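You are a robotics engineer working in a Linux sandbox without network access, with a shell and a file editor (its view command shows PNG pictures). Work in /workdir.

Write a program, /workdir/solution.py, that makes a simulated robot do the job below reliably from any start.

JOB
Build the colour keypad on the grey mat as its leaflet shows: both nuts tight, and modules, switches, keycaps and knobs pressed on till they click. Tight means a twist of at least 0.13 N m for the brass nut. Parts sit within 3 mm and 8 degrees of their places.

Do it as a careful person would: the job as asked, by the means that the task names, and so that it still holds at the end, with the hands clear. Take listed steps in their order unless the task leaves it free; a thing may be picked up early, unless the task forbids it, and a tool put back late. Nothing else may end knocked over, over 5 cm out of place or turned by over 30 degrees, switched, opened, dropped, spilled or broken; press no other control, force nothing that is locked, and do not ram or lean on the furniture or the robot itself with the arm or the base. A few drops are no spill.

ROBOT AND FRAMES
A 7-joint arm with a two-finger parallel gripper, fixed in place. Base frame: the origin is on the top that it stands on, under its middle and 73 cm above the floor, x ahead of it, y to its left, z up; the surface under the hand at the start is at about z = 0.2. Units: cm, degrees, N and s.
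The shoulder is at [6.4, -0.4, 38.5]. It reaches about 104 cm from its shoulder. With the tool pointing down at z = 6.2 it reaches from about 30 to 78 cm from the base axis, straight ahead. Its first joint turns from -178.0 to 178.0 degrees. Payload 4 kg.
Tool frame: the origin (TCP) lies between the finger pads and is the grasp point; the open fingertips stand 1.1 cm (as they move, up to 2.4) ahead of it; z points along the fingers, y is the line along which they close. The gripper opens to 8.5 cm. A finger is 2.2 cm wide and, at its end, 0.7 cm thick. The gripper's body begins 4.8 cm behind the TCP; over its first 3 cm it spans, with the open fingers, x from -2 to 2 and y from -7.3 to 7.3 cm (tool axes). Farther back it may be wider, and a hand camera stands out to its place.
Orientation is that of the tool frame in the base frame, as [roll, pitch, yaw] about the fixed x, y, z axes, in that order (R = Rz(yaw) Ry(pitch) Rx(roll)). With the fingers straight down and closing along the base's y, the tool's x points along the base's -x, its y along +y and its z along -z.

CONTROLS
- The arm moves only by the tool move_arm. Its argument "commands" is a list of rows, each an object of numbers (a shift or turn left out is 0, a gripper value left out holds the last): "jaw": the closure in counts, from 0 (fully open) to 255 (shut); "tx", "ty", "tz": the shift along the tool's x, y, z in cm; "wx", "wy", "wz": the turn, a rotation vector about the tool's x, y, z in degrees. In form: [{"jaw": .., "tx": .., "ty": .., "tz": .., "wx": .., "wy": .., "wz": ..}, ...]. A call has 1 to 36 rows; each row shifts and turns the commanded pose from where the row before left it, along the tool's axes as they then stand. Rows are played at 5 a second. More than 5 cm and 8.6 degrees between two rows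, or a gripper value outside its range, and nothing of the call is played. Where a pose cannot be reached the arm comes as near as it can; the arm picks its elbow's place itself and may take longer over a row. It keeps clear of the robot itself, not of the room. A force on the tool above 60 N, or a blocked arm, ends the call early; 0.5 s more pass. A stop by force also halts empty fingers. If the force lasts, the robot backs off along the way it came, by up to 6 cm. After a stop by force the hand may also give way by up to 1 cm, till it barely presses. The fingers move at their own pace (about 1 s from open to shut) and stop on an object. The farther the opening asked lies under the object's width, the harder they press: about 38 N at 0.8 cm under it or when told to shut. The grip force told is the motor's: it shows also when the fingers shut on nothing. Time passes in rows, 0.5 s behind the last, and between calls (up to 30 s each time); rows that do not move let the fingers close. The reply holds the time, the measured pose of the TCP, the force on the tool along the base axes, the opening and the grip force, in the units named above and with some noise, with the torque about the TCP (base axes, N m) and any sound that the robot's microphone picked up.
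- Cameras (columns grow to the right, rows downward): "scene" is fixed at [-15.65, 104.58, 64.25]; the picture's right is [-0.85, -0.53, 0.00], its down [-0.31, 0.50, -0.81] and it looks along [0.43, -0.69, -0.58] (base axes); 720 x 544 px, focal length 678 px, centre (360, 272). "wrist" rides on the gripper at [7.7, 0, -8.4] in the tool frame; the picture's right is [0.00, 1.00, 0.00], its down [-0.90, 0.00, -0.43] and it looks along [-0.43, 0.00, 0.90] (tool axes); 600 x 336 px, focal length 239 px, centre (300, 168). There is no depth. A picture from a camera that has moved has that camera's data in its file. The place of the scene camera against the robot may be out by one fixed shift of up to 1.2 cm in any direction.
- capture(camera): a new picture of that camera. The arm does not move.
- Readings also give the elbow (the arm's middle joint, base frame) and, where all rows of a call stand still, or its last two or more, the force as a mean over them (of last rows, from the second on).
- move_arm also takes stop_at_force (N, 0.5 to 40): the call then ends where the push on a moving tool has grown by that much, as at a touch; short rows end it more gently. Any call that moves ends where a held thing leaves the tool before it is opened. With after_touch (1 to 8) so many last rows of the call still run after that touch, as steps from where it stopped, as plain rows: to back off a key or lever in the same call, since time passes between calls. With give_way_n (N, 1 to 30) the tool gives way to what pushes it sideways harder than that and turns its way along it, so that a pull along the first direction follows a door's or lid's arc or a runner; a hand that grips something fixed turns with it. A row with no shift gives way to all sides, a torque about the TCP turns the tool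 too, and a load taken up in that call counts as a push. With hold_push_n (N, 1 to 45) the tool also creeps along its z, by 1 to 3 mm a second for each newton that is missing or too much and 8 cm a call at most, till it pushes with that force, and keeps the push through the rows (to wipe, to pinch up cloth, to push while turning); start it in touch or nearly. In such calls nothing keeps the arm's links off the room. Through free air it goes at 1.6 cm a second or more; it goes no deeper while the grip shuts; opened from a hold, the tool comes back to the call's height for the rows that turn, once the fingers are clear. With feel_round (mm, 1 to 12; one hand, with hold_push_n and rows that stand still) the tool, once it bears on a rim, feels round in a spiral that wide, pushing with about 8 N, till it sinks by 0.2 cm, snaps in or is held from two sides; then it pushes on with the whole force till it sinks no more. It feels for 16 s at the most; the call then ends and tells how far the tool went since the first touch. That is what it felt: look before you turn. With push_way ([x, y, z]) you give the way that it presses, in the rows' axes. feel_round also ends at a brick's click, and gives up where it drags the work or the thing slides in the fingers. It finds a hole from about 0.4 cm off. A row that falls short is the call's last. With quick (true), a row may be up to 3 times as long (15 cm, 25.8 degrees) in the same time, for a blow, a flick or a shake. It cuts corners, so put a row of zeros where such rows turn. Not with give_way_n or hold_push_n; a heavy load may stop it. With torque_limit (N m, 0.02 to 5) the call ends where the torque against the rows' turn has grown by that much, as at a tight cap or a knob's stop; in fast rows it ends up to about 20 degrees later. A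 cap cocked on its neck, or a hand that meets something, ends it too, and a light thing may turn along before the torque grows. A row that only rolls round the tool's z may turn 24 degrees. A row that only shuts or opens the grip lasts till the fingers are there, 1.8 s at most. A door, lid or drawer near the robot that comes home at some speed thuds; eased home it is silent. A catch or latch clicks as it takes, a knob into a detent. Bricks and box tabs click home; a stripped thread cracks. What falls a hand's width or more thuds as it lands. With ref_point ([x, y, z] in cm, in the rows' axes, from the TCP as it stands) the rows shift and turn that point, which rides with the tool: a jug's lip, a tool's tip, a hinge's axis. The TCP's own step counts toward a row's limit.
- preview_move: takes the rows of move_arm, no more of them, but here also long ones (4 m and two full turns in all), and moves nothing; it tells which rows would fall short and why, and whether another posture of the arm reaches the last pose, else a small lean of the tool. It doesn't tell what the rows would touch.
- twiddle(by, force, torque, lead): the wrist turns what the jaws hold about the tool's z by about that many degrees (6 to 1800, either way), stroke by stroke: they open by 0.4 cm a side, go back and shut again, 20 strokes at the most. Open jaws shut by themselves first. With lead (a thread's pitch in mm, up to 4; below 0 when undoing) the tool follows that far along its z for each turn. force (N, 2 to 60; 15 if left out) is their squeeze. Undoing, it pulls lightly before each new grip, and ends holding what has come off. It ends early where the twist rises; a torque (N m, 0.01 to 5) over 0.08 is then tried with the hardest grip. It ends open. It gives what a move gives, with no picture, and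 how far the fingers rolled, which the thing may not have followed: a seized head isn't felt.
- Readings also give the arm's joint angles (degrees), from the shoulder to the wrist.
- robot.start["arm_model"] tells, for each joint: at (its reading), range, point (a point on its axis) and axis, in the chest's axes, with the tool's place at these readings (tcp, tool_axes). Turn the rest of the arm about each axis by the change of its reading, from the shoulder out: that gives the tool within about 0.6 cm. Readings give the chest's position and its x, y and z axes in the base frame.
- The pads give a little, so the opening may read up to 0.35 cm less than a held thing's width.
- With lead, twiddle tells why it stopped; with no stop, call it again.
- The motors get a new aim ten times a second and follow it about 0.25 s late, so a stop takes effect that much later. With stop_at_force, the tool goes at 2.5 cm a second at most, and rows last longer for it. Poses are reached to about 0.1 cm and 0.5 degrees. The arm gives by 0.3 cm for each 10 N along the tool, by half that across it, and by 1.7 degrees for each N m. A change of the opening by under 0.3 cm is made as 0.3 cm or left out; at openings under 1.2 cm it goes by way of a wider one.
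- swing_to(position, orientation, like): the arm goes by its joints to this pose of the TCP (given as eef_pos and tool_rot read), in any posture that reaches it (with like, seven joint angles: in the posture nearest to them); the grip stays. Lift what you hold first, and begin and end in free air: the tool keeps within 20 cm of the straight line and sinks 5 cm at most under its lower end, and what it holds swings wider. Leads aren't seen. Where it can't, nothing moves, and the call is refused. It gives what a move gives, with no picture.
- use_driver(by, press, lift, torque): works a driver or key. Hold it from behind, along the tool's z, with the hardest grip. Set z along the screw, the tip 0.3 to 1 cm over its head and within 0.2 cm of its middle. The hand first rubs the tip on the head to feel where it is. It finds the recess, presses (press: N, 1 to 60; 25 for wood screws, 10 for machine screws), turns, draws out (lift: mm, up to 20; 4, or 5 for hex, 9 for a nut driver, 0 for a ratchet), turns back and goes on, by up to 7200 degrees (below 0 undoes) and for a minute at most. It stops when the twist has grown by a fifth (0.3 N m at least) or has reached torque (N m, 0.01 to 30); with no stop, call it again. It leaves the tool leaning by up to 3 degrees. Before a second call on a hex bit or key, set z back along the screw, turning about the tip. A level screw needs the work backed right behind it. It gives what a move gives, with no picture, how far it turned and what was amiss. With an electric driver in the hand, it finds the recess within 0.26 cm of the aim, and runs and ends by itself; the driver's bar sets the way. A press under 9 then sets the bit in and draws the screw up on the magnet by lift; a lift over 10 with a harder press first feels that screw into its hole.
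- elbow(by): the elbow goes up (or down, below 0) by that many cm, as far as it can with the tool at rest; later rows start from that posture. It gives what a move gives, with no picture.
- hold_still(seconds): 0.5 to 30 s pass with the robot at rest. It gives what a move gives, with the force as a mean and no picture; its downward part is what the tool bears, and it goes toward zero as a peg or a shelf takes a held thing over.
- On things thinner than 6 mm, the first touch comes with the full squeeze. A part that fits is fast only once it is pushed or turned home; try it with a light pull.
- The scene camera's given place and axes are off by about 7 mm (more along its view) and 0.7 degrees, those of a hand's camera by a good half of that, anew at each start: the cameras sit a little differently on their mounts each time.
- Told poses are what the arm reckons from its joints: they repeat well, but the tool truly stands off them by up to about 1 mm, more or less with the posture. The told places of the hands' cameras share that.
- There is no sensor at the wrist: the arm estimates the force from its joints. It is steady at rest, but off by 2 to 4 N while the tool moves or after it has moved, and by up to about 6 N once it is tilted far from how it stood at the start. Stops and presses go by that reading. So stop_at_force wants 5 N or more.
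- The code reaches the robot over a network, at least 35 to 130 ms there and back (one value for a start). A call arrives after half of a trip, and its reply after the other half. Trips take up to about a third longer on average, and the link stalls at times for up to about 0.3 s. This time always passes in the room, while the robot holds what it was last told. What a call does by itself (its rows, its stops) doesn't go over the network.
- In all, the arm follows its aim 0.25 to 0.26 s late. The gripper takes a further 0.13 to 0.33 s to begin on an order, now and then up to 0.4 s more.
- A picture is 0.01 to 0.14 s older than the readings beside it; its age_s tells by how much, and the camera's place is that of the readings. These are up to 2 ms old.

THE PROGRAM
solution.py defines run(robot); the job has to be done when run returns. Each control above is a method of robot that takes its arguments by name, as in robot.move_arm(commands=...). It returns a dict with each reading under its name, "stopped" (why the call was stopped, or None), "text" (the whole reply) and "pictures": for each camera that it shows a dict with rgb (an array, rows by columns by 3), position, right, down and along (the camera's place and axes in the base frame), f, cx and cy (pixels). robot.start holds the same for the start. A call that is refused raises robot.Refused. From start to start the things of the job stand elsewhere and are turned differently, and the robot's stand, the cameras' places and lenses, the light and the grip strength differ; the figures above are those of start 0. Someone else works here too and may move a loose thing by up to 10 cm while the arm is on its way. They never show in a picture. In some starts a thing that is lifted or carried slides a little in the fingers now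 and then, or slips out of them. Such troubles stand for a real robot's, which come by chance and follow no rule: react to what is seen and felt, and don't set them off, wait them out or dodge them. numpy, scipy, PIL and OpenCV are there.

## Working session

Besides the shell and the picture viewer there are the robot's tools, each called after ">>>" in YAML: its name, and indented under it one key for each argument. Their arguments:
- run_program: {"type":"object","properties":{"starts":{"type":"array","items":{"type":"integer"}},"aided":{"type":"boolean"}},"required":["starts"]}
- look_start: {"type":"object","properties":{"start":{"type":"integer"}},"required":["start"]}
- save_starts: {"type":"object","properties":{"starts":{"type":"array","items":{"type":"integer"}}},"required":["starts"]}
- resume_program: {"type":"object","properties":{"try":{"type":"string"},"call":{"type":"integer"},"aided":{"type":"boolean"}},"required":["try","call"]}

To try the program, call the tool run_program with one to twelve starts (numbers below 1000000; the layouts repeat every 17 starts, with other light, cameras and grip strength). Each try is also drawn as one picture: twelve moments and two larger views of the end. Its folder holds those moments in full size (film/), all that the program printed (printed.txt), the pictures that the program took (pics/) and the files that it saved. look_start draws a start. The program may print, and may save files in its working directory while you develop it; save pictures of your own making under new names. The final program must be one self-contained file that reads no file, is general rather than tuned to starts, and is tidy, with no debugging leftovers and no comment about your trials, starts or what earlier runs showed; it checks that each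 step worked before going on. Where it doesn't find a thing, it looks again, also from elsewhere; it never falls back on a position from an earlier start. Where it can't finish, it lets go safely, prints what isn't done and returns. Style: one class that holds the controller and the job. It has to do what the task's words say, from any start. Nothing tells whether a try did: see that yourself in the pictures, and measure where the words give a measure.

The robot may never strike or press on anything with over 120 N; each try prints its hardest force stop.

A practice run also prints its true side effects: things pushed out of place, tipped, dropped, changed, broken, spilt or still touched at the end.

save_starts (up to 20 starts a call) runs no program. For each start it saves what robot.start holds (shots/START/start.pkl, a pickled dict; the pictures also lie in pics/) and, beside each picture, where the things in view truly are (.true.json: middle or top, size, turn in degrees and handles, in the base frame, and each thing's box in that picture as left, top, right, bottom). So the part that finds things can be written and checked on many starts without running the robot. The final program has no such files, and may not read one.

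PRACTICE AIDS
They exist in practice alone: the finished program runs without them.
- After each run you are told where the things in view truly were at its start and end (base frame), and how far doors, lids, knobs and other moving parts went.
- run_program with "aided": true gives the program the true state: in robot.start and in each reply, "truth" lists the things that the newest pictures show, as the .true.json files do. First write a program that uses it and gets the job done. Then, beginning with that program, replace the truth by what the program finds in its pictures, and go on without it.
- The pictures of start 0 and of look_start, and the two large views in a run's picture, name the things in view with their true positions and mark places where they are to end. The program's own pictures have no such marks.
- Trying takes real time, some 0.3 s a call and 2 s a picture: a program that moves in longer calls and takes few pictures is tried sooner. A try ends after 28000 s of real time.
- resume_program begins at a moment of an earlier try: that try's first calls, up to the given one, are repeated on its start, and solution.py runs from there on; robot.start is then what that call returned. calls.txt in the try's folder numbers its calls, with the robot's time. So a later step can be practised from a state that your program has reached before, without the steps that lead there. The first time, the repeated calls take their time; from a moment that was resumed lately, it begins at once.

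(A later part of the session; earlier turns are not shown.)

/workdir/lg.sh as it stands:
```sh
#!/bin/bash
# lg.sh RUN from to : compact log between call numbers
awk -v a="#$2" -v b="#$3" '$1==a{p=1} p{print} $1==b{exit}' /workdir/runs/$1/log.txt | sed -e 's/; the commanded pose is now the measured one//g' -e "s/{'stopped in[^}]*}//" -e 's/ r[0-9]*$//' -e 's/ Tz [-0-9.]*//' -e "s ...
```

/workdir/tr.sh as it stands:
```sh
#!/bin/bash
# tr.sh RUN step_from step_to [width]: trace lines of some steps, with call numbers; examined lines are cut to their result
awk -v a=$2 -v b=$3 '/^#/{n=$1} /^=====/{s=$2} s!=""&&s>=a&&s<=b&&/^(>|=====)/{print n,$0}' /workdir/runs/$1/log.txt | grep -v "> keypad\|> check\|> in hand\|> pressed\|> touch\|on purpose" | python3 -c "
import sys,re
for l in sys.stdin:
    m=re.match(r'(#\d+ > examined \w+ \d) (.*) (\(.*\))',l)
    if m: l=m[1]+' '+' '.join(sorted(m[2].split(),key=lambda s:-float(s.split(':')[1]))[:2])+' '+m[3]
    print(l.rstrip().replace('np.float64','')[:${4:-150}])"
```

>>> run_program:
  starts: [34,39,47,36,35,48]
  aided: true

```text
start 34: the program ran to its end; ended at 1314 s after 500 calls; force stops 0; side effects: none; picture: runs/026_start34/film.png
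truly, at the start (base frame, cm): keypad base middle [22.7, 43.5, 1.9], turned -86.0 degrees; keypad board middle [32.1, 43.0, 2.4], turned -90.0 degrees; switch plate middle [41.4, 43.0, 1.4], turned -90.0 degrees; brass nut middle [33.7, 58.4, 0.9], turned -5.0 degrees; brass nut middle [15.2, 56.5, 0.9], turned -28.0 degrees; radio module middle [32.6, 71.2, 0.8], turned -76.0 degrees; screen module middle [18.3, 68.9, 0.9], turned -59.0 degrees; key switch middle [29.7, 66.0, 1.1], turned -73.0 degrees; key switch middle [23.7, 59.8, 1.1], turned 129.0 degrees; key switch middle [36.3, 63.1, 1.1], turned 24.0 degrees; key switch middle [28.8, 60.0, 1.1], turned 24.0 degrees; key switch middle [43.1, 65.5, 1.1], turned -143.0 degrees; key switch middle [25.7, 64.1, 1.1], turned 80.0 degrees; red keycap middle [40.2, 20.3, 0.8], turned 18.0 degrees; green keycap middle [36.8, 25.2, 0.8], turned -101.0 degrees; blue keycap middle [16.5, 20.0, 0.8], turned -89.0 degrees
truly, at the end (base frame, cm): keypad base middle [22.7, 43.5, 1.9], turned -87.0 degrees; keypad board middle [22.7, 43.4, 2.9], turned -87.0 degrees; switch plate middle [22.7, 43.4, 2.5], turned -87.0 degrees; brass nut middle [22.1, 54.3, 3.4], turned -77.0 degrees; brass nut middle [23.3, 32.7, 3.4], turned -52.0 degrees; radio module middle [22.2, 50.9, 2.9], turned -87.0 degrees; screen module middle [22.4, 47.5, 2.9], turned -86.0 degrees; red keycap middle [24.2, 44.3, 4.1], turned 93.0 degrees; green keycap middle [24.3, 41.5, 4.1], turned -87.0 degrees; blue keycap middle [24.5, 38.7, 4.1], turned 3.0 degrees; yellow keycap middle [21.1, 44.1, 4.1], turned 93.0 degrees; white keycap middle [21.2, 41.3, 4.1], turned 3.0 degrees; purple keycap middle [21.4, 38.5, 4.1], turned 4.0 degrees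; black knob middle [21.6, 35.4, 3.8], turned 170.0 degrees; black knob middle [24.7, 35.6, 3.8], turned -129.0 degrees; keypad leaflet middle [57.8, 43.9, 13.3], turned -88.0 degrees
done 21 slips []

start 39: the program ran to its end; ended at 1263 s after 478 calls; force stops 0; side effects: none; picture: runs/026_start39/film.png
truly, at the start (base frame, cm): keypad base middle [37.4, -22.8, 1.9], turned -175.0 degrees; keypad board middle [38.0, -32.1, 2.4], turned 180.0 degrees; switch plate middle [38.1, -41.9, 1.4], turned 178.0 degrees; brass nut middle [52.8, -28.7, 0.9], turned 97.0 degrees; brass nut middle [59.3, -40.8, 0.9], turned -60.0 degrees; radio module middle [53.9, -14.1, 0.8], turned -107.0 degrees; screen module middle [59.1, -21.2, 0.9], turned -24.0 degrees; key switch middle [59.1, -16.5, 1.1], turned 47.0 degrees; key switch middle [54.2, -33.9, 1.1], turned 90.0 degrees; key switch middle [65.2, -28.5, 1.1], turned -95.0 degrees; key switch middle [44.7, -15.5, 1.1], turned -89.0 degrees; key switch middle [61.9, -26.3, 1.1], turned 9.0 degrees; key switch middle [59.4, -32.7, 1.1], turned -12.0 degrees; red keycap middle [19.4, -37.8, 0.8], turned -81.0 degrees; green keycap middle [14.9, -44.2, 0.8], turned -11.0 degrees; blue keycap middle [17.8, -21.1, 0.8], turned -126.0 degrees
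truly, at the end (base frame, cm): keypad base middle [37.3, -22.6, 1.9], turned -176.0 degrees; keypad board middle [37.2, -22.6, 2.9], turned -176.0 degrees; switch plate middle [37.2, -22.6, 2.5], turned -176.0 degrees; brass nut middle [48.1, -21.8, 3.4], turned 47.0 degrees; brass nut middle [26.5, -23.4, 3.4], turned -63.0 degrees; radio module middle [44.7, -22.0, 2.9], turned -176.0 degrees; screen module middle [41.3, -22.3, 2.9], turned 4.0 degrees; red keycap middle [38.1, -24.1, 4.1], turned 4.0 degrees; green keycap middle [35.3, -24.3, 4.1], turned 94.0 degrees; blue keycap middle [32.5, -24.5, 4.1], turned -86.0 degrees; yellow keycap middle [37.9, -21.0, 4.1], turned 94.0 degrees; white keycap middle [35.1, -21.2, 4.1], turned 94.0 degrees; purple keycap middle [32.3, -21.4, 4.1], turned 94.0 degrees; black knob middle [29.5, -24.7, 3.8], turned -98.0 degrees; black knob middle [29.2, -21.6, 3.8], turned -165.0 degrees; keypad leaflet middle [40.9, -57.5, 13.3], turned 179.0 degrees
done 21 slips []

start 47: the program ran to its end; ended at 1221 s after 487 calls; force stops 0; side effects: none; picture: runs/026_start47/film.png
truly, at the start (base frame, cm): keypad base middle [38.3, 8.4, 1.9], turned -135.0 degrees; keypad board middle [46.0, 0.6, 2.4], turned -135.0 degrees; switch plate middle [52.0, -5.7, 1.4], turned -138.0 degrees; brass nut middle [55.1, 17.2, 0.9], turned -109.0 degrees; brass nut middle [51.7, 21.7, 0.9], turned 62.0 degrees; radio module middle [57.3, 23.7, 0.9], turned 145.0 degrees; screen module middle [60.4, 9.1, 0.9], turned 5.0 degrees; key switch middle [70.8, 7.7, 1.1], turned 98.0 degrees; key switch middle [31.9, 11.0, 1.0], turned -18.0 degrees; key switch middle [48.3, 24.7, 1.1], turned -58.0 degrees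; key switch middle [57.6, 13.6, 1.1], turned 149.0 degrees; key switch middle [65.5, 11.5, 1.1], turned -177.0 degrees; key switch middle [66.1, 2.4, 1.1], turned -132.0 degrees; red keycap middle [21.5, -6.2, 0.8], turned -76.0 degrees; green keycap middle [34.4, -3.5, 0.8], turned -129.0 degrees; blue keycap middle [37.2, -12.6, 0.8], turned -6.0 degrees
truly, at the end (base frame, cm): keypad base middle [43.3, 10.6, 1.9], turned -135.0 degrees; keypad board middle [43.3, 10.7, 2.9], turned -135.0 degrees; switch plate middle [43.3, 10.7, 2.5], turned -135.0 degrees; brass nut middle [35.7, 2.9, 3.4], turned -134.0 degrees; brass nut middle [50.9, 18.2, 3.4], turned 59.0 degrees; radio module middle [48.6, 15.9, 2.9], turned -135.0 degrees; screen module middle [46.2, 13.6, 3.0], turned 46.0 degrees; key switch middle [42.8, 12.3, 3.1], turned 134.0 degrees; key switch middle [38.8, 8.4, 3.1], turned 45.0 degrees; key switch middle [43.0, 8.2, 3.1], turned -45.0 degrees; key switch middle [45.0, 10.1, 3.1], turned 135.0 degrees; key switch middle [41.0, 6.2, 3.1], turned -135.0 degrees; key switch middle [40.8, 10.4, 3.1], turned -135.0 degrees; red keycap middle [45.0, 10.1, 4.1], turned -45.0 degrees; green keycap middle [43.0, 8.2, 4.1], turned -45.0 degrees; blue keycap middle [41.0, 6.2, 4.1], turned 45.0 degrees
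done 21 slips []

start 36: the program ran to its end; ended at 1548 s after 639 calls; force stops 0; side effects: none; picture: runs/026_start36/film.png
truly, at the start (base frame, cm): keypad base middle [35.5, 19.1, 1.8], turned 98.0 degrees; keypad board middle [34.9, -11.8, 1.4], turned -116.0 degrees; switch plate middle [57.9, 5.6, 1.4], turned -135.0 degrees; brass nut middle [36.7, 37.9, 0.7], turned -88.0 degrees; brass nut middle [59.3, 18.5, 0.9], turned 146.0 degrees; radio module middle [57.3, 25.7, 0.9], turned -38.0 degrees; screen module middle [48.4, 28.4, 0.9], turned -84.0 degrees; key switch middle [67.0, 18.7, 1.1], turned 37.0 degrees; key switch middle [49.5, 12.1, 1.1], turned 167.0 degrees; key switch middle [58.7, 34.5, 1.1], turned 67.0 degrees; key switch middle [72.6, 19.1, 1.1], turned 83.0 degrees; key switch middle [52.0, 22.4, 1.1], turned -74.0 degrees; key switch middle [81.1, 15.6, 0.9], turned 49.0 degrees; red keycap middle [29.7, 5.7, 0.8], turned -38.0 degrees; green keycap middle [42.1, 4.4, 0.8], turned -12.0 degrees; blue keycap middle [19.4, 5.7, 0.7], turned 5.0 degrees
truly, at the end (base frame, cm): keypad base middle [40.6, 20.2, 1.9], turned 44.0 degrees; keypad board middle [40.6, 20.2, 2.9], turned -136.0 degrees; switch plate middle [40.6, 20.2, 2.5], turned -136.0 degrees; brass nut middle [32.9, 12.7, 3.4], turned -146.0 degrees; brass nut middle [48.4, 27.7, 3.4], turned 117.0 degrees; radio module middle [46.0, 25.4, 2.9], turned -136.0 degrees; screen module middle [43.6, 23.0, 2.9], turned -136.0 degrees; red keycap middle [42.2, 19.6, 4.1], turned -46.0 degrees; green keycap middle [40.2, 17.7, 4.1], turned 44.0 degrees; blue keycap middle [38.2, 15.7, 4.1], turned 44.0 degrees; yellow keycap middle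 [40.1, 21.9, 4.1], turned -46.0 degrees; white keycap middle [38.1, 19.9, 4.1], turned 134.0 degrees; purple keycap middle [36.0, 18.0, 4.1], turned -136.0 degrees; black knob middle [33.8, 15.8, 3.8], turned -85.0 degrees; black knob middle [36.0, 13.6, 3.8], turned 160.0 degrees; keypad leaflet middle [66.0, -10.1, 13.3], turned -135.0 degrees
done 21 slips []

start 35: the program ran to its end; ended at 2311 s after 1098 calls; force stops 0; side effects: none; picture: runs/026_start35/film.png
truly, at the start (base frame, cm): keypad base middle [21.1, -47.0, 1.9], turned -90.0 degrees; keypad board middle [34.7, -52.6, 2.4], turned -87.0 degrees; switch plate middle [41.4, -47.0, 1.4], turned -90.0 degrees; brass nut middle [26.8, -26.1, 0.9], turned -35.0 degrees; brass nut middle [30.5, -32.1, 0.9], turned 99.0 degrees; radio module middle [40.4, -26.0, 0.9], turned 145.0 degrees; screen module middle [34.9, -22.1, 0.9], turned -37.0 degrees; key switch middle [25.5, -31.7, 1.1], turned 2.0 degrees; key switch middle [27.6, -36.8, 1.1], turned -152.0 degrees; key switch middle [35.5, -35.2, 1.1], turned 33.0 degrees; key switch middle [42.3, -19.6, 1.1], turned 126.0 degrees; key switch middle [42.0, -31.3, 1.1], turned 5.0 degrees; key switch middle [14.6, -38.9, 1.0], turned 177.0 degrees; red keycap middle [42.9, -69.8, 0.8], turned 175.0 degrees; green keycap middle [32.4, -68.6, 0.8], turned -147.0 degrees; blue keycap middle [42.8, -63.2, 0.8], turned -59.0 degrees
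truly, at the end (base frame, cm): keypad base middle [21.1, -47.0, 1.9], turned -90.0 degrees; keypad board middle [21.1, -47.1, 2.9], turned -90.0 degrees; switch plate middle [21.1, -47.1, 2.5], turned -90.0 degrees; brass nut middle [21.1, -57.8, 3.4], turned -104.0 degrees; brass nut middle [21.1, -36.2, 3.4], turned 7.0 degrees; radio module middle [21.1, -39.6, 2.9], turned -90.0 degrees; screen module middle [21.1, -43.0, 3.0], turned -90.0 degrees; key switch middle [19.6, -46.3, 3.1], turned -180.0 degrees; key switch middle [19.6, -51.9, 3.1], turned -179.0 degrees; red keycap middle [22.7, -46.3, 4.1], turned -180.0 degrees; green keycap middle [22.7, -49.1, 4.1], turned -180.0 degrees; blue keycap middle [22.7, -51.9, 4.1], turned -90.0 degrees; yellow keycap middle [27.4, -52.9, 0.8], turned 108.0 degrees; white keycap middle [19.6, -46.3, 4.1], turned 0.0 degrees; purple keycap middle [19.6, -49.1, 4.1], turned -180.0 degrees; black knob middle [22.7, -55.0, 3.8], turned -99.0 degrees
SKIP 18 purple the purple was not found
done 21 slips []

start 48: the program ran to its end; ended at 1208 s after 497 calls; force stops 0; side effects: none; picture: runs/026_start48/film.png
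truly, at the start (base frame, cm): keypad base middle [14.7, 36.0, 1.8], turned 174.0 degrees; keypad board middle [32.1, 38.0, 2.4], turned -90.0 degrees; switch plate middle [40.0, 38.1, 1.4], turned -92.0 degrees; brass nut middle [29.8, 52.7, 0.9], turned -118.0 degrees; brass nut middle [23.1, 56.4, 0.9], turned -114.0 degrees; radio module middle [19.0, 51.0, 0.9], turned -166.0 degrees; screen module middle [29.8, 60.2, 0.9], turned 78.0 degrees; key switch middle [26.7, 48.2, 1.1], turned -74.0 degrees; key switch middle [23.9, 52.4, 1.1], turned 18.0 degrees; key switch middle [36.4, 53.1, 1.1], turned -147.0 degrees; key switch middle [20.8, 61.8, 1.1], turned -112.0 degrees; key switch middle [17.4, 55.8, 1.1], turned 75.0 degrees; key switch middle [29.0, 64.8, 1.1], turned 53.0 degrees; red keycap middle [36.3, 18.0, 0.8], turned -48.0 degrees; green keycap middle [19.2, 19.7, 0.8], turned 158.0 degrees; blue keycap middle [38.0, 22.8, 0.8], turned -1.0 degrees
truly, at the end (base frame, cm): keypad base middle [19.4, 37.0, 1.9], turned 89.0 degrees; keypad board middle [19.4, 37.0, 2.9], turned -91.0 degrees; switch plate middle [19.4, 37.0, 2.5], turned -91.0 degrees; brass nut middle [19.6, 47.8, 3.4], turned -146.0 degrees; brass nut middle [19.2, 26.2, 3.4], turned -136.0 degrees; radio module middle [19.5, 44.6, 2.9], turned -91.0 degrees; screen module middle [19.4, 41.2, 3.0], turned 89.0 degrees; key switch middle [20.9, 35.0, 3.1], turned -90.0 degrees; key switch middle [20.9, 37.8, 3.1], turned -1.0 degrees; key switch middle [20.8, 32.2, 3.1], turned -91.0 degrees; key switch middle [17.8, 35.0, 3.1], turned -91.0 degrees; key switch middle [17.8, 37.8, 3.1], turned 89.0 degrees; key switch middle [17.7, 32.2, 3.1], turned 89.0 degrees; red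 keycap middle [20.9, 37.8, 4.1], turned -1.0 degrees; green keycap middle [20.9, 35.0, 4.1], turned 179.0 degrees; blue keycap middle [20.8, 32.2, 4.1], turned 89.0 degrees
done 21 slips []
```

```bash
cd /workdir; grep -A1 "===== 0" runs/026_start35/log.txt; ./tr.sh 026_start35 15 18 200 | head -50; for s in 34 39 47 36 48; do echo $s; ./tr.sh 026_start$s 0 21 170 | grep -v "=====\|grasp\|lowered\|laid\|set down"; done
```

```text
===== 0 base call 29
nut:14,12 radio:4 screen:6 switch:5,8,11,4,6,1 knob:15,8 red:4 green:11 blue:5 yellow: white:5 purple:4
#349 ===== 15 blue call 349
#351 > grasp blue (42.78,-63.16,0.20 y30.6 t0.0) 0.72 1.02 5 False 3.01
#355 > set down blue (34.06,-58.96,0.20 y-60.0 t0.0) 5.00
#361 > grasp blue (34.02,-59.01,0.20 y-60.2 t0.0) 0.78 1.33 0 False 2.71
#374 ===== 16 yellow call 374
#374 > search yellow
#399 > suspects yellow 0.48@37,-43 0.46@37,-51 0.40@44,-40 0.33@37,-50 0.33@37,-44 0.36@44,-53 0.27@48,-43 0.27@48,-27
#406 > examined yellow 3 ye96:0.22 nu0:0.14 (36.02,-42.68,1.17 y2.3 t96.0)
#412 > examined yellow 3 nu0:0.17 ye0:0.00 (36.19,-53.11,0.20 y0.5 t0.0)
#418 > examined yellow 3 ye84:0.30 ye0:0.29 (43.58,-40.09,0.20 y1.1 t0.0)
#424 > examined yellow 3 ye86:0.33 ye0:0.28 (43.56,-53.08,0.20 y1.3 t0.0)
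#424 > search yellow
#464 > suspects yellow 0.36@37,-48 0.36@37,-49 0.43@25,-72 0.35@37,-43 0.34@37,-50 0.34@44,-53 0.33@44,-41
#470 > examined yellow 3 ye94:0.22 ye46:0.17 (36.03,-50.09,1.15 y-1.4 t94.1)
#478 > examined yellow 3 ye0:0.44 ye47:0.20 (24.89,-71.55,0.20 y7.1 t0.0)
#480 > grasp yellow (24.89,-71.53,0.20 y6.3 t0.0) 0.42 4.97 5 False 2.55
#484 > set down yellow (28.06,-60.96,0.20 y-80.0 t0.0) 5.10
#490 > grasp yellow (28.09,-60.94,0.20 y-79.3 t0.0) 0.41 0.97 0 False 1.15
#503 > TROUBLE the yellow did not click home
#504 > set down yellow (28.06,-44.96,0.20 y-60.0 t0.0) 0.00
#510 > grasp yellow (28.14,-44.98,0.20 y-59.2 t0.0) 0.42 0.97 0 False 0.44
#524 > TROUBLE the yellow did not click home
#525 > set down yellow (28.06,-44.96,0.20 y-60.0 t0.0) 0.00
#531 > grasp yellow (28.39,-45.09,0.20 y-60.2 t0.0) 0.42 0.97 0 False 0.43
#545 > TROUBLE the yellow did not click home
#546 > set down yellow (28.06,-44.96,0.20 y-60.0 t0.0) 0.50
#552 > grasp yellow (28.27,-44.76,0.20 y-59.1 t0.0) 0.43 0.98 0 False 0.44
#566 ===== 17 white call 566
#566 > search white
#591 > suspects white 0.42@32,-67 0.42@32,-67 0.40@48,-43 0.35@23,-44 0.36@44,-41 0.31@37,-48 0.32@44,-53 0.28@36,-43 0.28@23,-42 0.27@23,-54 0.27@23,-58 0.27@16,-63 0.32@16,-18 0.28@48,-26
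#598 > examined white 3 kn0:0.89 wh87:0.34 (32.13,-67.39,1.09 y120.2 t87.4)
#604 > examined white 3 sc0:0.39 wh43:0.30 (48.08,-44.98,-0.00 y0.3 t0.0)
#612 > examined white 3 sc-0:0.29 kn0:0.26 (21.78,-44.59,2.70 y9.3 t0.0)
#620 > examined white 3 sc0:0.29 wh-0:0.28 (43.62,-40.84,0.20 y-0.5 t0.0)
#620 > search white
#662 > suspects white 0.33@17,-43 0.27@37,-52 0.35@21,-67 0.31@14,-56 0.31@15,-63 0.28@17,-56 0.25@19,-42 0.30@15,-63 0.26@38,-67 0.29@54,-26 0.28@34,-19 0.28@15,-73 0.27@15,-70 0.26@46,-19
#673 > examined white 3 sc0:0.36 kn-0:0.31 (18.55,-41.49,0.20 y-1.9 t0.0)
#679 > examined white 3 wh78:0.32 sc-0:0.31 (37.20,-51.86,1.08 y-176.9 t77.7)
#685 > examined white 3 kn-0:0.92 wh89:0.34 (20.88,-67.93,1.10 y108.5 t89.4)
#691 > examined white 3 sc0:0.32 sw-0:0.20 (16.55,-56.84,0.00 y0.2 t0.0)
#691 > search white
#753 > suspects white 0.46@22,-75 0.37@17,-50 0.39@38,-67 0.33@48,-47 0.33@48,-47 0.33@48,-50 0.28@36,-42 0.32@48,-37 0.25@25,-48 0.37@21,-19 0.33@48,-32 0.35@32,-75 0.35@28,-19 0.28@17,-45
#759 > examined white 3 sc-0:0.17 wh46:0.11 (21.13,-73.54,-0.00 y-0.1 t0.0)
#765 > examined white 3 sc0:0.29 sw-0:0.29 (18.55,-48.48,0.20 y-3.4 t0.0)
#771 > examined white 3 wh-0:0.62 wh180:0.35 (37.65,-67.55,0.20 y26.7 t0.0)
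#773 > grasp white (37.65,-67.61,0.20 y28.6 t0.0) 0.45 5.00 5 False 1.90
#777 > set down white (34.06,-58.96,0.20 y-60.0 t0.0) 4.80
#790 > examined white 3 wh-0:0.51 wh180:0.36 (34.05,-58.84,0.20 y31.0 t0.0)
#792 > grasp white (34.08,-58.85,0.20 y31.1 t0.0) 0.51 5.00 0 False 2.56
#806 > TROUBLE the white did not click home
34
#83 > turned 2322.00 0.34
#91 > examined nut 3 nu-0:0.70 nu47:0.48 (15.21,56.52,0.20 y-2.7 t0.0)
#124 > turned 2231.00 -0.11
#134 > examined radio 3 ra-35:0.51 ra88:0.38 (32.66,70.85,0.26 y-75.5 t35.1)
#170 > examined screen 3 sc0:0.76 sc27:0.54 (18.33,68.94,0.20 y120.8 t0.0)
#341 > examined blue 3 bl-0:0.73 bl87:0.46 (16.48,20.01,0.20 y0.0 t0.0)
#376 > examined yellow 3 ye0:0.76 ye44:0.43 (41.49,16.49,0.20 y2.7 t0.0)
#405 > missed white (29.46,22.30,0.20 y56.8 t0.0) 0.62
#412 > suspects white 0.55@39,21 0.29@32,15 0.39@26,32 0.28@36,15
#425 > examined white 3 wh-0:0.66 wh46:0.42 (39.20,21.05,0.20 y30.4 t0.0)
39
#86 > turned 2275.00 0.24
#104 > turned 2056.00 -0.06
#114 > examined radio 3 ra-46:0.49 ra45:0.38 (53.75,-14.60,0.32 y-106.5 t45.7)
#145 > missed screen (59.03,-21.23,0.20 y155.7 t0.0) 0.68
#159 > examined screen 3 sc0:0.79 sc42:0.53 (53.76,-23.44,0.20 y154.4 t0.0)
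#186 > examined switch 3 sw-0:0.72 wh0:0.46 (59.05,-16.46,0.20 y46.9 t0.0)
#252 > examined switch 3 sw-0:0.67 sw40:0.46 (65.21,-28.52,0.20 y83.6 t0.0)
#301 > examined switch 3 sw0:0.64 wh-0:0.40 (44.66,-15.48,0.20 y0.0 t0.0)
47
#31 > spot (-5.00,-8.00,0.00 y-0.0 t0.0) ['nut', 'nut']
#43 > spot (-5.00,-8.00,0.00 y-0.0 t0.0) ['nut']
#53 > spot (-5.00,-8.00,0.00 y-0.0 t0.0) []
#123 > turned 2112.00 -0.00
#143 > turned 2163.00 -0.00
#188 > examined switch 3 sw-0:0.79 sw180:0.46 (48.30,24.70,0.20 y31.0 t0.0)
#292 > examined switch 3 sw0:0.47 sw42:0.37 (31.85,11.04,0.00 y72.3 t0.0)
#418 > examined purple 3 pu0:0.80 pu48:0.42 (29.62,-20.29,0.20 y44.7 t0.0)
36
#30 > spot (0.00,-11.50,0.00 y0.0 t0.0) ['screen']
#42 > spot (0.00,-11.50,0.00 y0.0 t0.0) []
#116 > turned 2109.00 0.11
#134 > turned 2118.00 -0.07
#145 > missed radio (57.29,25.71,0.20 y-37.9 t0.0) 0.61
#161 > examined radio 3 ra0:0.59 ra39:0.46 (60.61,19.08,0.20 y-33.2 t0.0)
#196 > TROUBLE the screen did not click home
#218 > TROUBLE the screen did not click home
#232 > examined screen 3 sc-0:0.74 sc33:0.59 (51.09,30.07,0.20 y40.4 t0.0)
#249 > TROUBLE the screen did not click home
#265 > examined screen 3 sc-0:0.65 sc40:0.51 (52.47,31.04,0.20 y41.0 t0.0)
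#363 > search switch
#387 > suspects switch 0.57@81,16 0.39@60,0 0.38@66,6 0.33@59,-1 0.35@72,12 0.27@40,16 0.32@53,-7 0.32@51,-9 0.26@40,16 0.25@42,-18 0.25@72,27
#394 > examined switch 3 sw-0:0.69 sw40:0.42 (81.09,15.55,-0.00 y49.8 t0.0)
#420 > TROUBLE the switch did not click home
#491 > examined blue 3 bl-0:0.51 bl180:0.51 (19.38,5.72,0.00 y2.9 t0.0)
48
#29 > spot (1.00,-11.50,0.00 y-0.0 t0.0) ['knob', 'radio', 'yellow', 'white']
#39 > spot (1.00,-11.50,0.00 y-0.0 t0.0) ['radio', 'yellow', 'white']
#49 > spot (1.00,-11.50,0.00 y-0.0 t0.0) ['yellow', 'white']
#59 > spot (1.00,-11.50,0.00 y-0.0 t0.0) ['white']
#69 > spot (1.00,-11.50,0.00 y-0.0 t0.0) []
#140 > turned 2083.00 0.22
#154 > felt 0.98
#154 > TROUBLE the nut did not go onto its stud
#175 > turned 2083.00 -0.04
#183 > missed radio (40.18,55.92,0.20 y-119.9 t0.0) 0.75
#194 > examined radio 3 ra0:0.63 ra35:0.43 (40.35,55.94,0.20 y-120.5 t0.0)
#242 > TROUBLE the switch did not click home
#332 > examined switch 3 sw-0:0.59 sw36:0.39 (28.98,64.77,0.20 y53.2 t0.0)
```

View /workdir/runs/026_start35/film.png

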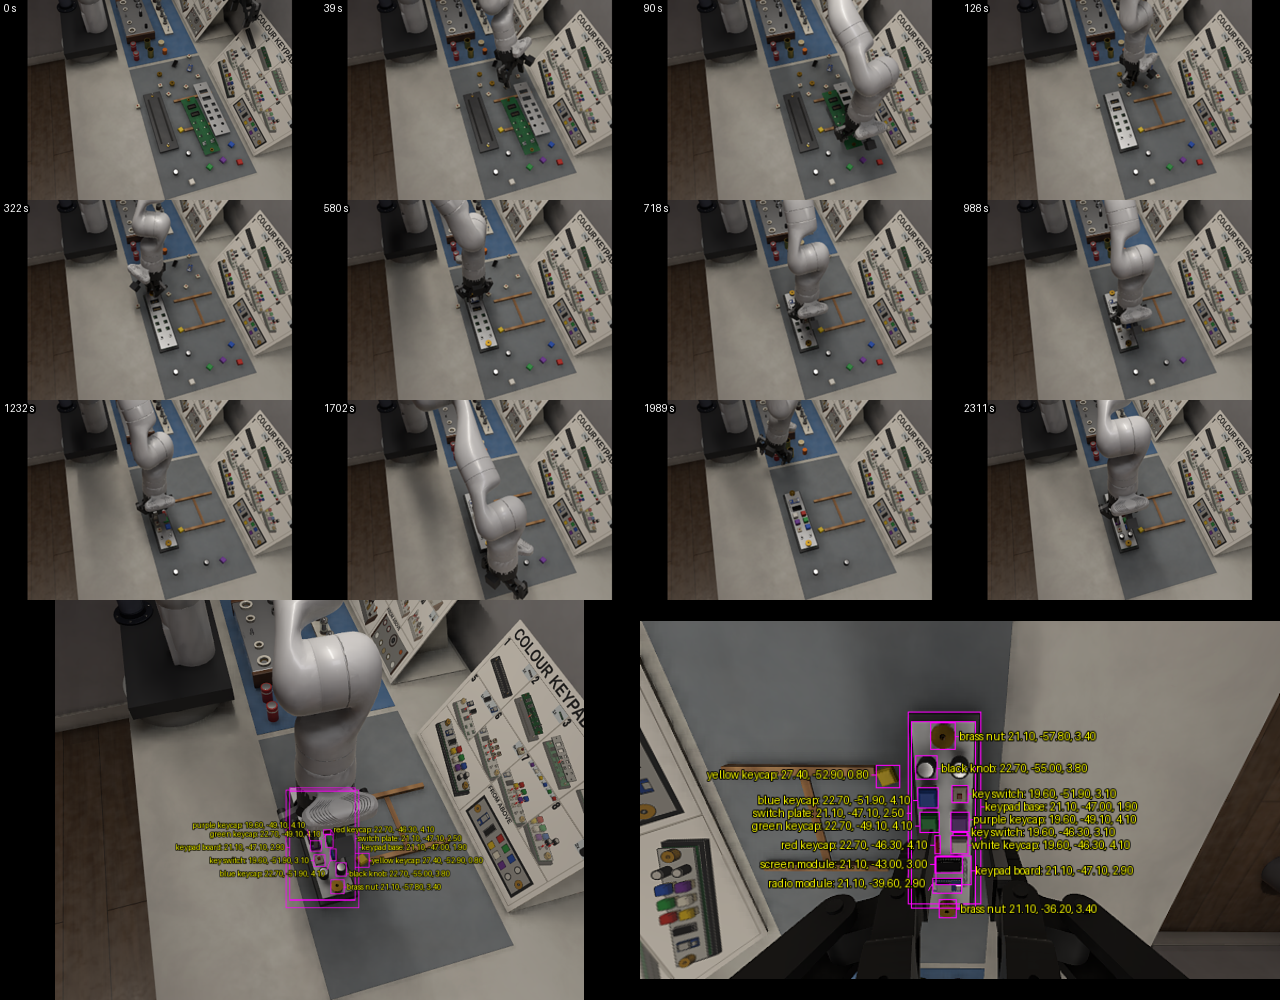

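```bash
cd /workdir; ./lg.sh 026_start36 176 290 190 | grep -v capture | cut -c1-190 | sed -e 's/ j \[.*//' | head -130
```

```text
#176 move15 {'s': 5.0} [46.04, 25.44, 5.8] [180.0, 0.0, 43.8] F [0.3, -1.3, 1.9] w 3.6 43.8 stopped in row 10: TOUCH 
> touch 0.62
#177 move6 {'h': 26, 'feel_round': 3} [46.06, 25.34, 5.22] [-178.7, -0.1, 43.5] F [1.7, 0.3, -4.5] w 3.6 43.8 stopped in row 6: it sank and bears again, or is held from two sides {'the tool 
> pressed True 0.04
#178 move3 {'h': 2} [46.06, 25.34, 5.21] [-178.6, -0.1, 43.5] F [-0.9, -1.7, 5.0] w 3.6 43.8  
#179 move1  [46.07, 25.34, 5.21] [-178.6, -0.1, 43.5] F [1.0, -0.6, -0.6] w 4.28 0.2  
#180 move3  [46.13, 25.26, 8.9] [-178.6, -0.1, 43.5] F [1.3, -0.5, 0.4] w 4.28 0.1  
===== 6 screen call 180
#181 move5  [52.4, 31.11, 8.14] [179.9, -0.2, 39.8] F [0.5, -0.9, 0.7] w 5.0 0.1  
> grasp screen (52.47,30.99,0.20 y39.9 t0.0) 0.50 1.40 0 False 2.12
#183 move1  [52.51, 31.0, 4.94] [179.8, 0.1, 39.8] F [1.1, -1.2, 2.4] w 5.0 0.2  
#184 move6 {'s': 9.0} [52.46, 31.02, 2.78] [179.9, 0.1, 39.8] F [2.1, -1.3, 1.3] w 5.0 0.1  
#185 move1  [52.46, 31.01, 2.77] [179.8, 0.1, 39.8] F [2.0, -1.2, 1.2] w 3.6 44.0  
#186 move4  [52.45, 31.0, 8.13] [179.8, 0.1, 39.8] F [2.1, -2.1, -0.9] w 3.6 43.3  
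#187 move7  [43.52, 23.05, 7.55] [179.9, 0.1, 43.4] F [-0.2, -1.4, 0.2] w 3.6 43.4  
> keypad 0.84 (0.00,0.03,0.00 y0.0 t0.0)
#189 move6 {'s': 6.0} [43.57, 23.07, 5.54] [179.8, 0.1, 43.9] F [2.2, -2.2, 2.1] w 3.6 44.9  
#190 swin0  [43.51, 23.04, 5.74] [179.9, 0.1, 43.9] F [1.0, -0.5, 1.2] w 3.6 43.5  
#191 swin0  [43.56, 23.05, 5.76] [179.8, 0.1, 43.9] F [0.9, -0.5, 1.3] w 3.6 43.4  
#192 move15 {'s': 5.0} [43.6, 23.05, 5.44] [179.9, 0.1, 43.9] F [0.3, -0.8, 3.9] w 3.6 43.8 stopped in row 10: TOUCH 
> touch 0.65
#193 move6 {'h': 26, 'feel_round': 3} [43.58, 23.03, 5.0] [-179.8, 0.2, 44.3] F [1.6, -0.9, 8.2] w 3.6 43.9  {'the tool went since the first touch': [-0.01, -0.03, -0.36]}
> pressed False 0.21
#194 move6 {'h': 30} [43.57, 23.03, 4.98] [-179.9, 0.2, 44.3] F [-3.9, -2.6, 30.1] w 3.6 43.9  
> pressed False 0.19
#195 move6 {'h': 22} [43.58, 23.03, 4.98] [-179.9, 0.2, 44.3] F [-2.4, -1.6, 23.5] w 3.6 44.2  
> pressed False 0.19
#196 move3 {'h': 2} [43.57, 23.03, 4.99] [-179.9, 0.2, 44.3] F [2.8, 1.9, 1.3] w 3.6 43.8  
> TROUBLE the screen did not click home
#197 move1  [43.33, 22.82, 7.92] [-179.5, 0.5, 44.3] F [1.1, -1.3, 0.2] w 3.6 43.9  
> set down screen (52.38,31.02,0.20 y40.0 t0.0) 0.10
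#198 move5  [52.24, 30.9, 4.13] [-179.9, 0.5, 40.1] F [-0.3, -1.2, 1.2] w 3.6 43.6  
#199 move6 {'s': np.float64(6.01)} [52.18, 30.87, 2.74] [-179.9, 0.6, 40.1] F [-0.1, -0.6, 3.7] w 3.6 43.6  
#200 move1  [52.15, 30.78, 2.64] [-179.9, 0.6, 40.1] F [0.1, -0.5, 0.7] w 4.25 0.0  
#201 move3  [52.17, 30.86, 6.69] [-179.9, 0.5, 40.1] F [0.9, -1.9, 1.7] w 4.25 0.1  
#202 move4  [52.23, 30.78, 8.24] [-179.9, 0.5, 40.1] F [0.2, -0.5, 0.4] w 4.97 0.0  
#204 move3  [53.09, 31.62, 8.24] [-179.9, 0.6, 40.1] F [-0.6, -0.8, 1.0] w 4.97 0.0  
> grasp screen (53.26,31.80,0.20 y40.0 t0.0) 0.47 0.97 0 False 3.33
#206 move1  [53.06, 31.64, 5.13] [-179.9, 0.5, 40.1] F [-0.6, -1.9, 1.0] w 4.97 0.1  
#207 move6 {'s': 9.0} [53.03, 31.67, 2.93] [-179.9, 0.5, 40.1] F [2.3, -0.3, 2.5] w 4.97 0.3  
#208 move1  [53.03, 31.66, 2.93] [-179.9, 0.5, 40.1] F [2.0, -0.5, 3.0] w 3.6 43.5  
#209 move4  [53.04, 31.64, 8.27] [-179.9, 0.5, 40.1] F [0.4, -1.7, 1.7] w 3.6 44.5  
#210 move8  [43.18, 22.66, 7.93] [-179.7, 1.0, 43.7] F [1.7, 0.4, 1.3] w 3.6 43.4  
> keypad 0.67 (0.01,-0.02,0.00 y-0.0 t0.0)
#212 move6 {'s': 6.0} [43.18, 22.55, 5.78] [-179.7, 1.0, 43.7] F [2.8, -1.4, 0.9] w 3.6 43.8  
#213 swin0  [43.31, 22.86, 5.94] [179.9, 0.7, 43.7] F [3.3, -2.7, 0.2] w 3.6 43.7  
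#214 move15 {'s': 5.0} [43.33, 22.85, 5.42] [179.8, 0.7, 43.7] F [2.9, -0.6, 2.1] w 3.6 43.6 stopped in row 11: TOUCH 
> touch 0.47
#215 move6 {'h': 26, 'feel_round': 3} [43.65, 22.82, 5.4] [-179.9, 0.9, 42.6] F [-3.9, -1.7, 8.2] w 3.6 43.6  {'the tool went since the first touch': [0.29, -0.07, -0.01]}
> pressed False 0.45
#216 move6 {'h': 30} [43.8, 22.9, 5.09] [-179.6, 0.6, 43.9] F [-5.1, -3.5, 29.8] w 3.6 44.0  
> pressed False 0.14
#217 move6 {'h': 22} [43.8, 22.89, 5.09] [-179.7, 0.5, 43.9] F [-3.8, -2.6, 23.5] w 3.6 44.2  
> pressed False 0.14
#218 move3 {'h': 2} [43.9, 22.64, 5.15] [-180.0, 0.5, 43.7] F [1.8, -2.4, 1.5] w 3.6 43.9  
> TROUBLE the screen did not click home
#219 move1  [43.88, 22.67, 8.14] [-180.0, 0.4, 43.7] F [-0.1, -0.1, 1.8] w 3.6 43.3  
> set down screen (52.38,31.02,0.20 y40.0 t0.0) 0.50
#220 move5  [52.13, 30.91, 4.39] [179.9, 0.7, 40.3] F [2.2, -1.9, 0.1] w 3.6 44.0  
#221 move6 {'s': np.float64(6.03)} [52.15, 30.92, 2.89] [179.9, 0.7, 40.3] F [0.1, -1.9, 2.1] w 3.6 44.3  
#222 move1  [52.14, 30.92, 2.88] [179.9, 0.7, 40.3] F [0.1, -1.9, 2.2] w 4.25 0.0  
#223 move3  [52.18, 30.93, 7.01] [179.9, 0.7, 40.3] F [0.1, -2.5, 0.8] w 4.25 0.1  
#224 move4  [52.31, 31.1, 8.42] [179.8, -0.1, 40.3] F [1.7, -0.4, 1.6] w 4.97 0.0  
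#226 move1  [52.3, 31.1, 8.41] [179.8, -0.1, 40.3] F [1.6, -0.4, 1.6] w 8.51 0.1  
#227 move15  [52.87, 31.07, 8.25] [-180.0, 0.0, 144.0] F [1.8, -0.2, 2.1] w 8.51 0.0  
#229 move16  [52.09, 30.99, 8.31] [-180.0, -0.1, 33.9] F [1.1, 0.1, 0.4] w 8.51 0.0  
#231 move16  [52.32, 31.82, 8.2] [179.9, 0.1, -76.0] F [1.8, -1.4, -0.2] w 8.51 0.1  
> examined screen 3 sc-0:0.74 sc33:0.59 sc91:0.31 sc-180:0.43 sw-0:0.32 kn0:0.30 wh-0:0.38 (51.09,30.07,0.20 y40.4 t0.0)
#233 move2  [52.31, 31.76, 13.22] [-180.0, 0.1, -76.0] F [1.0, -2.7, 1.1] w 8.51 0.0  
#234 swin0  [52.39, 31.73, 13.3] [179.9, 0.1, -76.2] F [-0.2, -3.5, 1.9] w 8.51 0.1  
#235 move17  [51.14, 30.03, 8.46] [-179.9, 0.0, 40.5] F [0.6, -0.3, 1.4] w 4.91 0.0  
> grasp screen (51.07,30.11,0.20 y40.1 t0.0) 0.74 5.00 0 False 0.63
#237 move1  [51.12, 30.19, 5.42] [-179.9, 0.0, 40.5] F [1.0, -0.5, 0.8] w 4.91 0.1  
#238 move6 {'s': 9.0} [51.03, 30.09, 3.17] [-179.9, 0.0, 40.5] F [1.1, -0.5, 1.4] w 4.91 0.2  
#239 move1  [51.09, 30.14, 3.34] [-180.0, -0.1, 40.0] F [1.0, -0.6, 4.0] w 3.47 43.9  
#240 move4  [51.06, 30.13, 8.57] [-180.0, -0.1, 40.0] F [0.2, -1.8, 0.4] w 3.47 43.5  
#241 move7  [43.53, 22.98, 8.4] [-180.0, -0.1, 43.7] F [1.5, -0.2, 0.7] w 3.47 44.3  
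> keypad 0.85 (0.00,0.01,0.00 y0.1 t0.0)
#243 move6 {'s': 6.0} [43.55, 23.01, 6.37] [-180.0, -0.1, 43.7] F [1.1, -0.4, 2.1] w 3.47 43.7  
#244 swin0  [43.55, 23.01, 6.27] [-180.0, 0.0, 43.7] F [1.5, -1.2, 2.3] w 3.47 43.8  
#245 move15 {'s': 5.0} [43.57, 23.02, 5.92] [-180.0, -0.1, 43.7] F [1.8, -2.1, 3.8] w 3.47 43.7 stopped in row 10: TOUCH 
> touch 0.56
#246 move6 {'h': 26, 'feel_round': 3} [43.5, 23.11, 5.94] [178.3, 0.2, 43.1] F [1.0, -1.0, 4.8] w 3.47 43.7 stopped in row 6: it sank and bears again, or is held from two sides {'the tool we
> pressed False 0.58
#247 move6 {'h': 30} [43.5, 23.15, 5.85] [177.8, 0.0, 42.9] F [-5.3, -3.5, 28.9] w 3.47 43.7  
> pressed False 0.49
#248 move6 {'h': 22} [43.5, 23.14, 5.85] [177.9, 0.1, 42.9] F [-3.2, -3.1, 20.3] w 3.47 44.2  
> pressed False 0.49
#249 move3 {'h': 2} [43.53, 23.11, 5.98] [178.3, 0.2, 43.1] F [1.3, 0.0, 2.7] w 3.47 43.4  
> TROUBLE the screen did not click home
#250 move1  [43.5, 23.09, 8.9] [178.3, 0.2, 43.1] F [1.4, -1.3, 0.3] w 3.47 44.0  
> set down screen (52.38,31.02,0.20 y40.0 t0.0) 0.10
#251 move4  [52.47, 31.18, 4.9] [-180.0, -0.1, 40.0] F [1.1, 0.4, -0.4] w 3.47 44.0  
#252 move6 {'s': np.float64(6.01)} [52.4, 31.01, 3.34] [179.9, 0.0, 40.0] F [0.9, -1.2, 2.3] w 3.47 44.4  
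#253 move1  [52.38, 31.04, 3.23] [179.9, 0.0, 40.0] F [1.2, -0.6, 1.1] w 4.16 0.0  
#254 move3  [52.43, 31.04, 7.29] [179.9, -0.1, 40.0] F [-0.3, -0.3, 0.4] w 4.16 0.0  
#255 move4  [52.4, 31.04, 8.31] [179.9, 0.0, 40.0] F [-0.3, 0.1, -0.7] w 4.97 0.0  
#257 move1  [52.39, 31.03, 8.31] [179.9, 0.0, 40.0] F [-0.3, 0.1, -0.6] w 8.51 0.0  
#258 move15  [52.74, 30.83, 8.16] [179.9, -0.1, 143.7] F [0.0, -1.1, 0.0] w 8.51 0.0  
#260 move2  [52.75, 30.84, 13.16] [179.8, -0.1, 143.6] F [0.2, -1.2, 0.1] w 8.51 0.0  
#261 swin0  [52.79, 30.9, 13.29] [179.9, -0.1, 144.0] F [-0.1, 0.3, 1.1] w 8.51 0.2  
#262 move16  [52.01, 30.89, 8.42] [-179.8, 0.1, 33.9] F [1.0, -1.8, -0.3] w 8.51 0.1  
#264 move16  [52.22, 31.62, 8.42] [-179.7, 0.1, -76.4] F [-0.1, -1.9, 1.2] w 8.51 0.0  
> examined screen 3 sc-0:0.65 sc40:0.51 sc92:0.31 sc180:0.42 sw-0:0.33 kn-0:0.30 wh-0:0.43 (52.47,31.04,0.20 y41.0 t0.0)
#266 move2  [52.17, 31.6, 13.39] [-179.7, 0.1, -76.3] F [0.2, -0.6, 1.1] w 8.51 0.0  
#267 swin0  [52.19, 31.58, 13.29] [179.7, -0.1, -76.3] F [0.7, -2.7, 0.0] w 8.51 0.0  
#268 move17  [52.45, 31.04, 8.49] [179.8, 0.0, 40.8] F [0.2, -2.0, 0.5] w 4.91 0.0  
> grasp screen (52.42,31.10,0.20 y40.6 t0.0) 0.65 5.00 0 False 2.28
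#270 move1  [52.45, 31.15, 5.39] [179.8, 0.0, 40.8] F [0.6, 0.1, 0.6] w 4.91 0.0  
#271 move6 {'s': 9.0} [52.38, 31.05, 3.1] [179.8, 0.1, 40.8] F [1.3, -0.4, 1.7] w 4.91 0.0  
#272 move1  [52.42, 31.08, 3.12] [179.8, 0.0, 40.8] F [1.1, -1.8, 1.0] w 3.6 43.5  
#273 move4  [52.4, 31.02, 8.49] [179.8, 0.1, 40.8] F [0.5, -1.5, 1.2] w 3.6 43.6  
#274 move8  [43.46, 23.02, 8.29] [-179.8, 0.2, 43.7] F [2.7, -0.5, 0.7] w 3.6 43.8  
> keypad 0.85 (-0.01,0.00,0.00 y-0.1 t0.0)
#276 move6 {'s': 6.0} [43.46, 23.0, 6.21] [179.8, -0.1, 43.8] F [1.7, -1.0, 2.6] w 3.6 44.1  
#277 swin0  [43.47, 23.0, 6.06] [179.8, -0.1, 43.7] F [2.0, -1.1, 2.2] w 3.6 43.7  
#278 swin0  [43.48, 23.0, 6.09] [179.8, -0.1, 43.7] F [2.0, -1.2, 2.2] w 3.6 44.3  
#279 move15 {'s': 5.0} [43.57, 23.03, 5.73] [179.8, -0.1, 43.7] F [1.2, -1.9, 3.8] w 3.6 44.6 stopped in row 10: TOUCH 
> touch 0.59
#280 move6 {'h': 26, 'feel_round': 3} [43.58, 23.06, 5.42] [179.5, 0.1, 43.9] F [1.0, -2.9, 10.9] w 3.6 43.9  {'the tool went since the first touch': [0.01, 0.02, -0.26]}
> pressed False 0.28
#281 move6 {'h': 30} [43.56, 23.05, 5.09] [179.4, -0.2, 43.4] F [-6.4, -4.9, 29.5] w 3.6 43.4  {'heard': 'snap'}
> pressed True -0.05
#282 move3 {'h': 2} [43.56, 23.06, 5.12] [179.4, -0.1, 43.4] F [1.3, -0.9, 1.1] w 3.6 43.5  
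#283 move1  [43.48, 23.08, 5.08] [179.8, 0.2, 43.4] F [-0.8, -1.4, 0.7] w 4.28 0.0  
#284 move3  [43.5, 23.1, 9.12] [179.8, 0.2, 43.4] F [0.7, 0.3, 0.5] w 4.28 0.1  
===== 7 switch call 284
#285 move7  [58.69, 34.47, 8.52] [-179.6, 0.1, 66.7] F [0.0, -0.5, 0.7] w 2.95 0.1  
> grasp switch (58.73,34.50,0.20 y66.4 t0.0) 0.73 2.53 0 False 5.12
#287 move1  [58.7, 34.43, 5.35] [-179.8, 0.3, 66.1] F [1.4, -1.6, 0.3] w 2.95 0.0  
```

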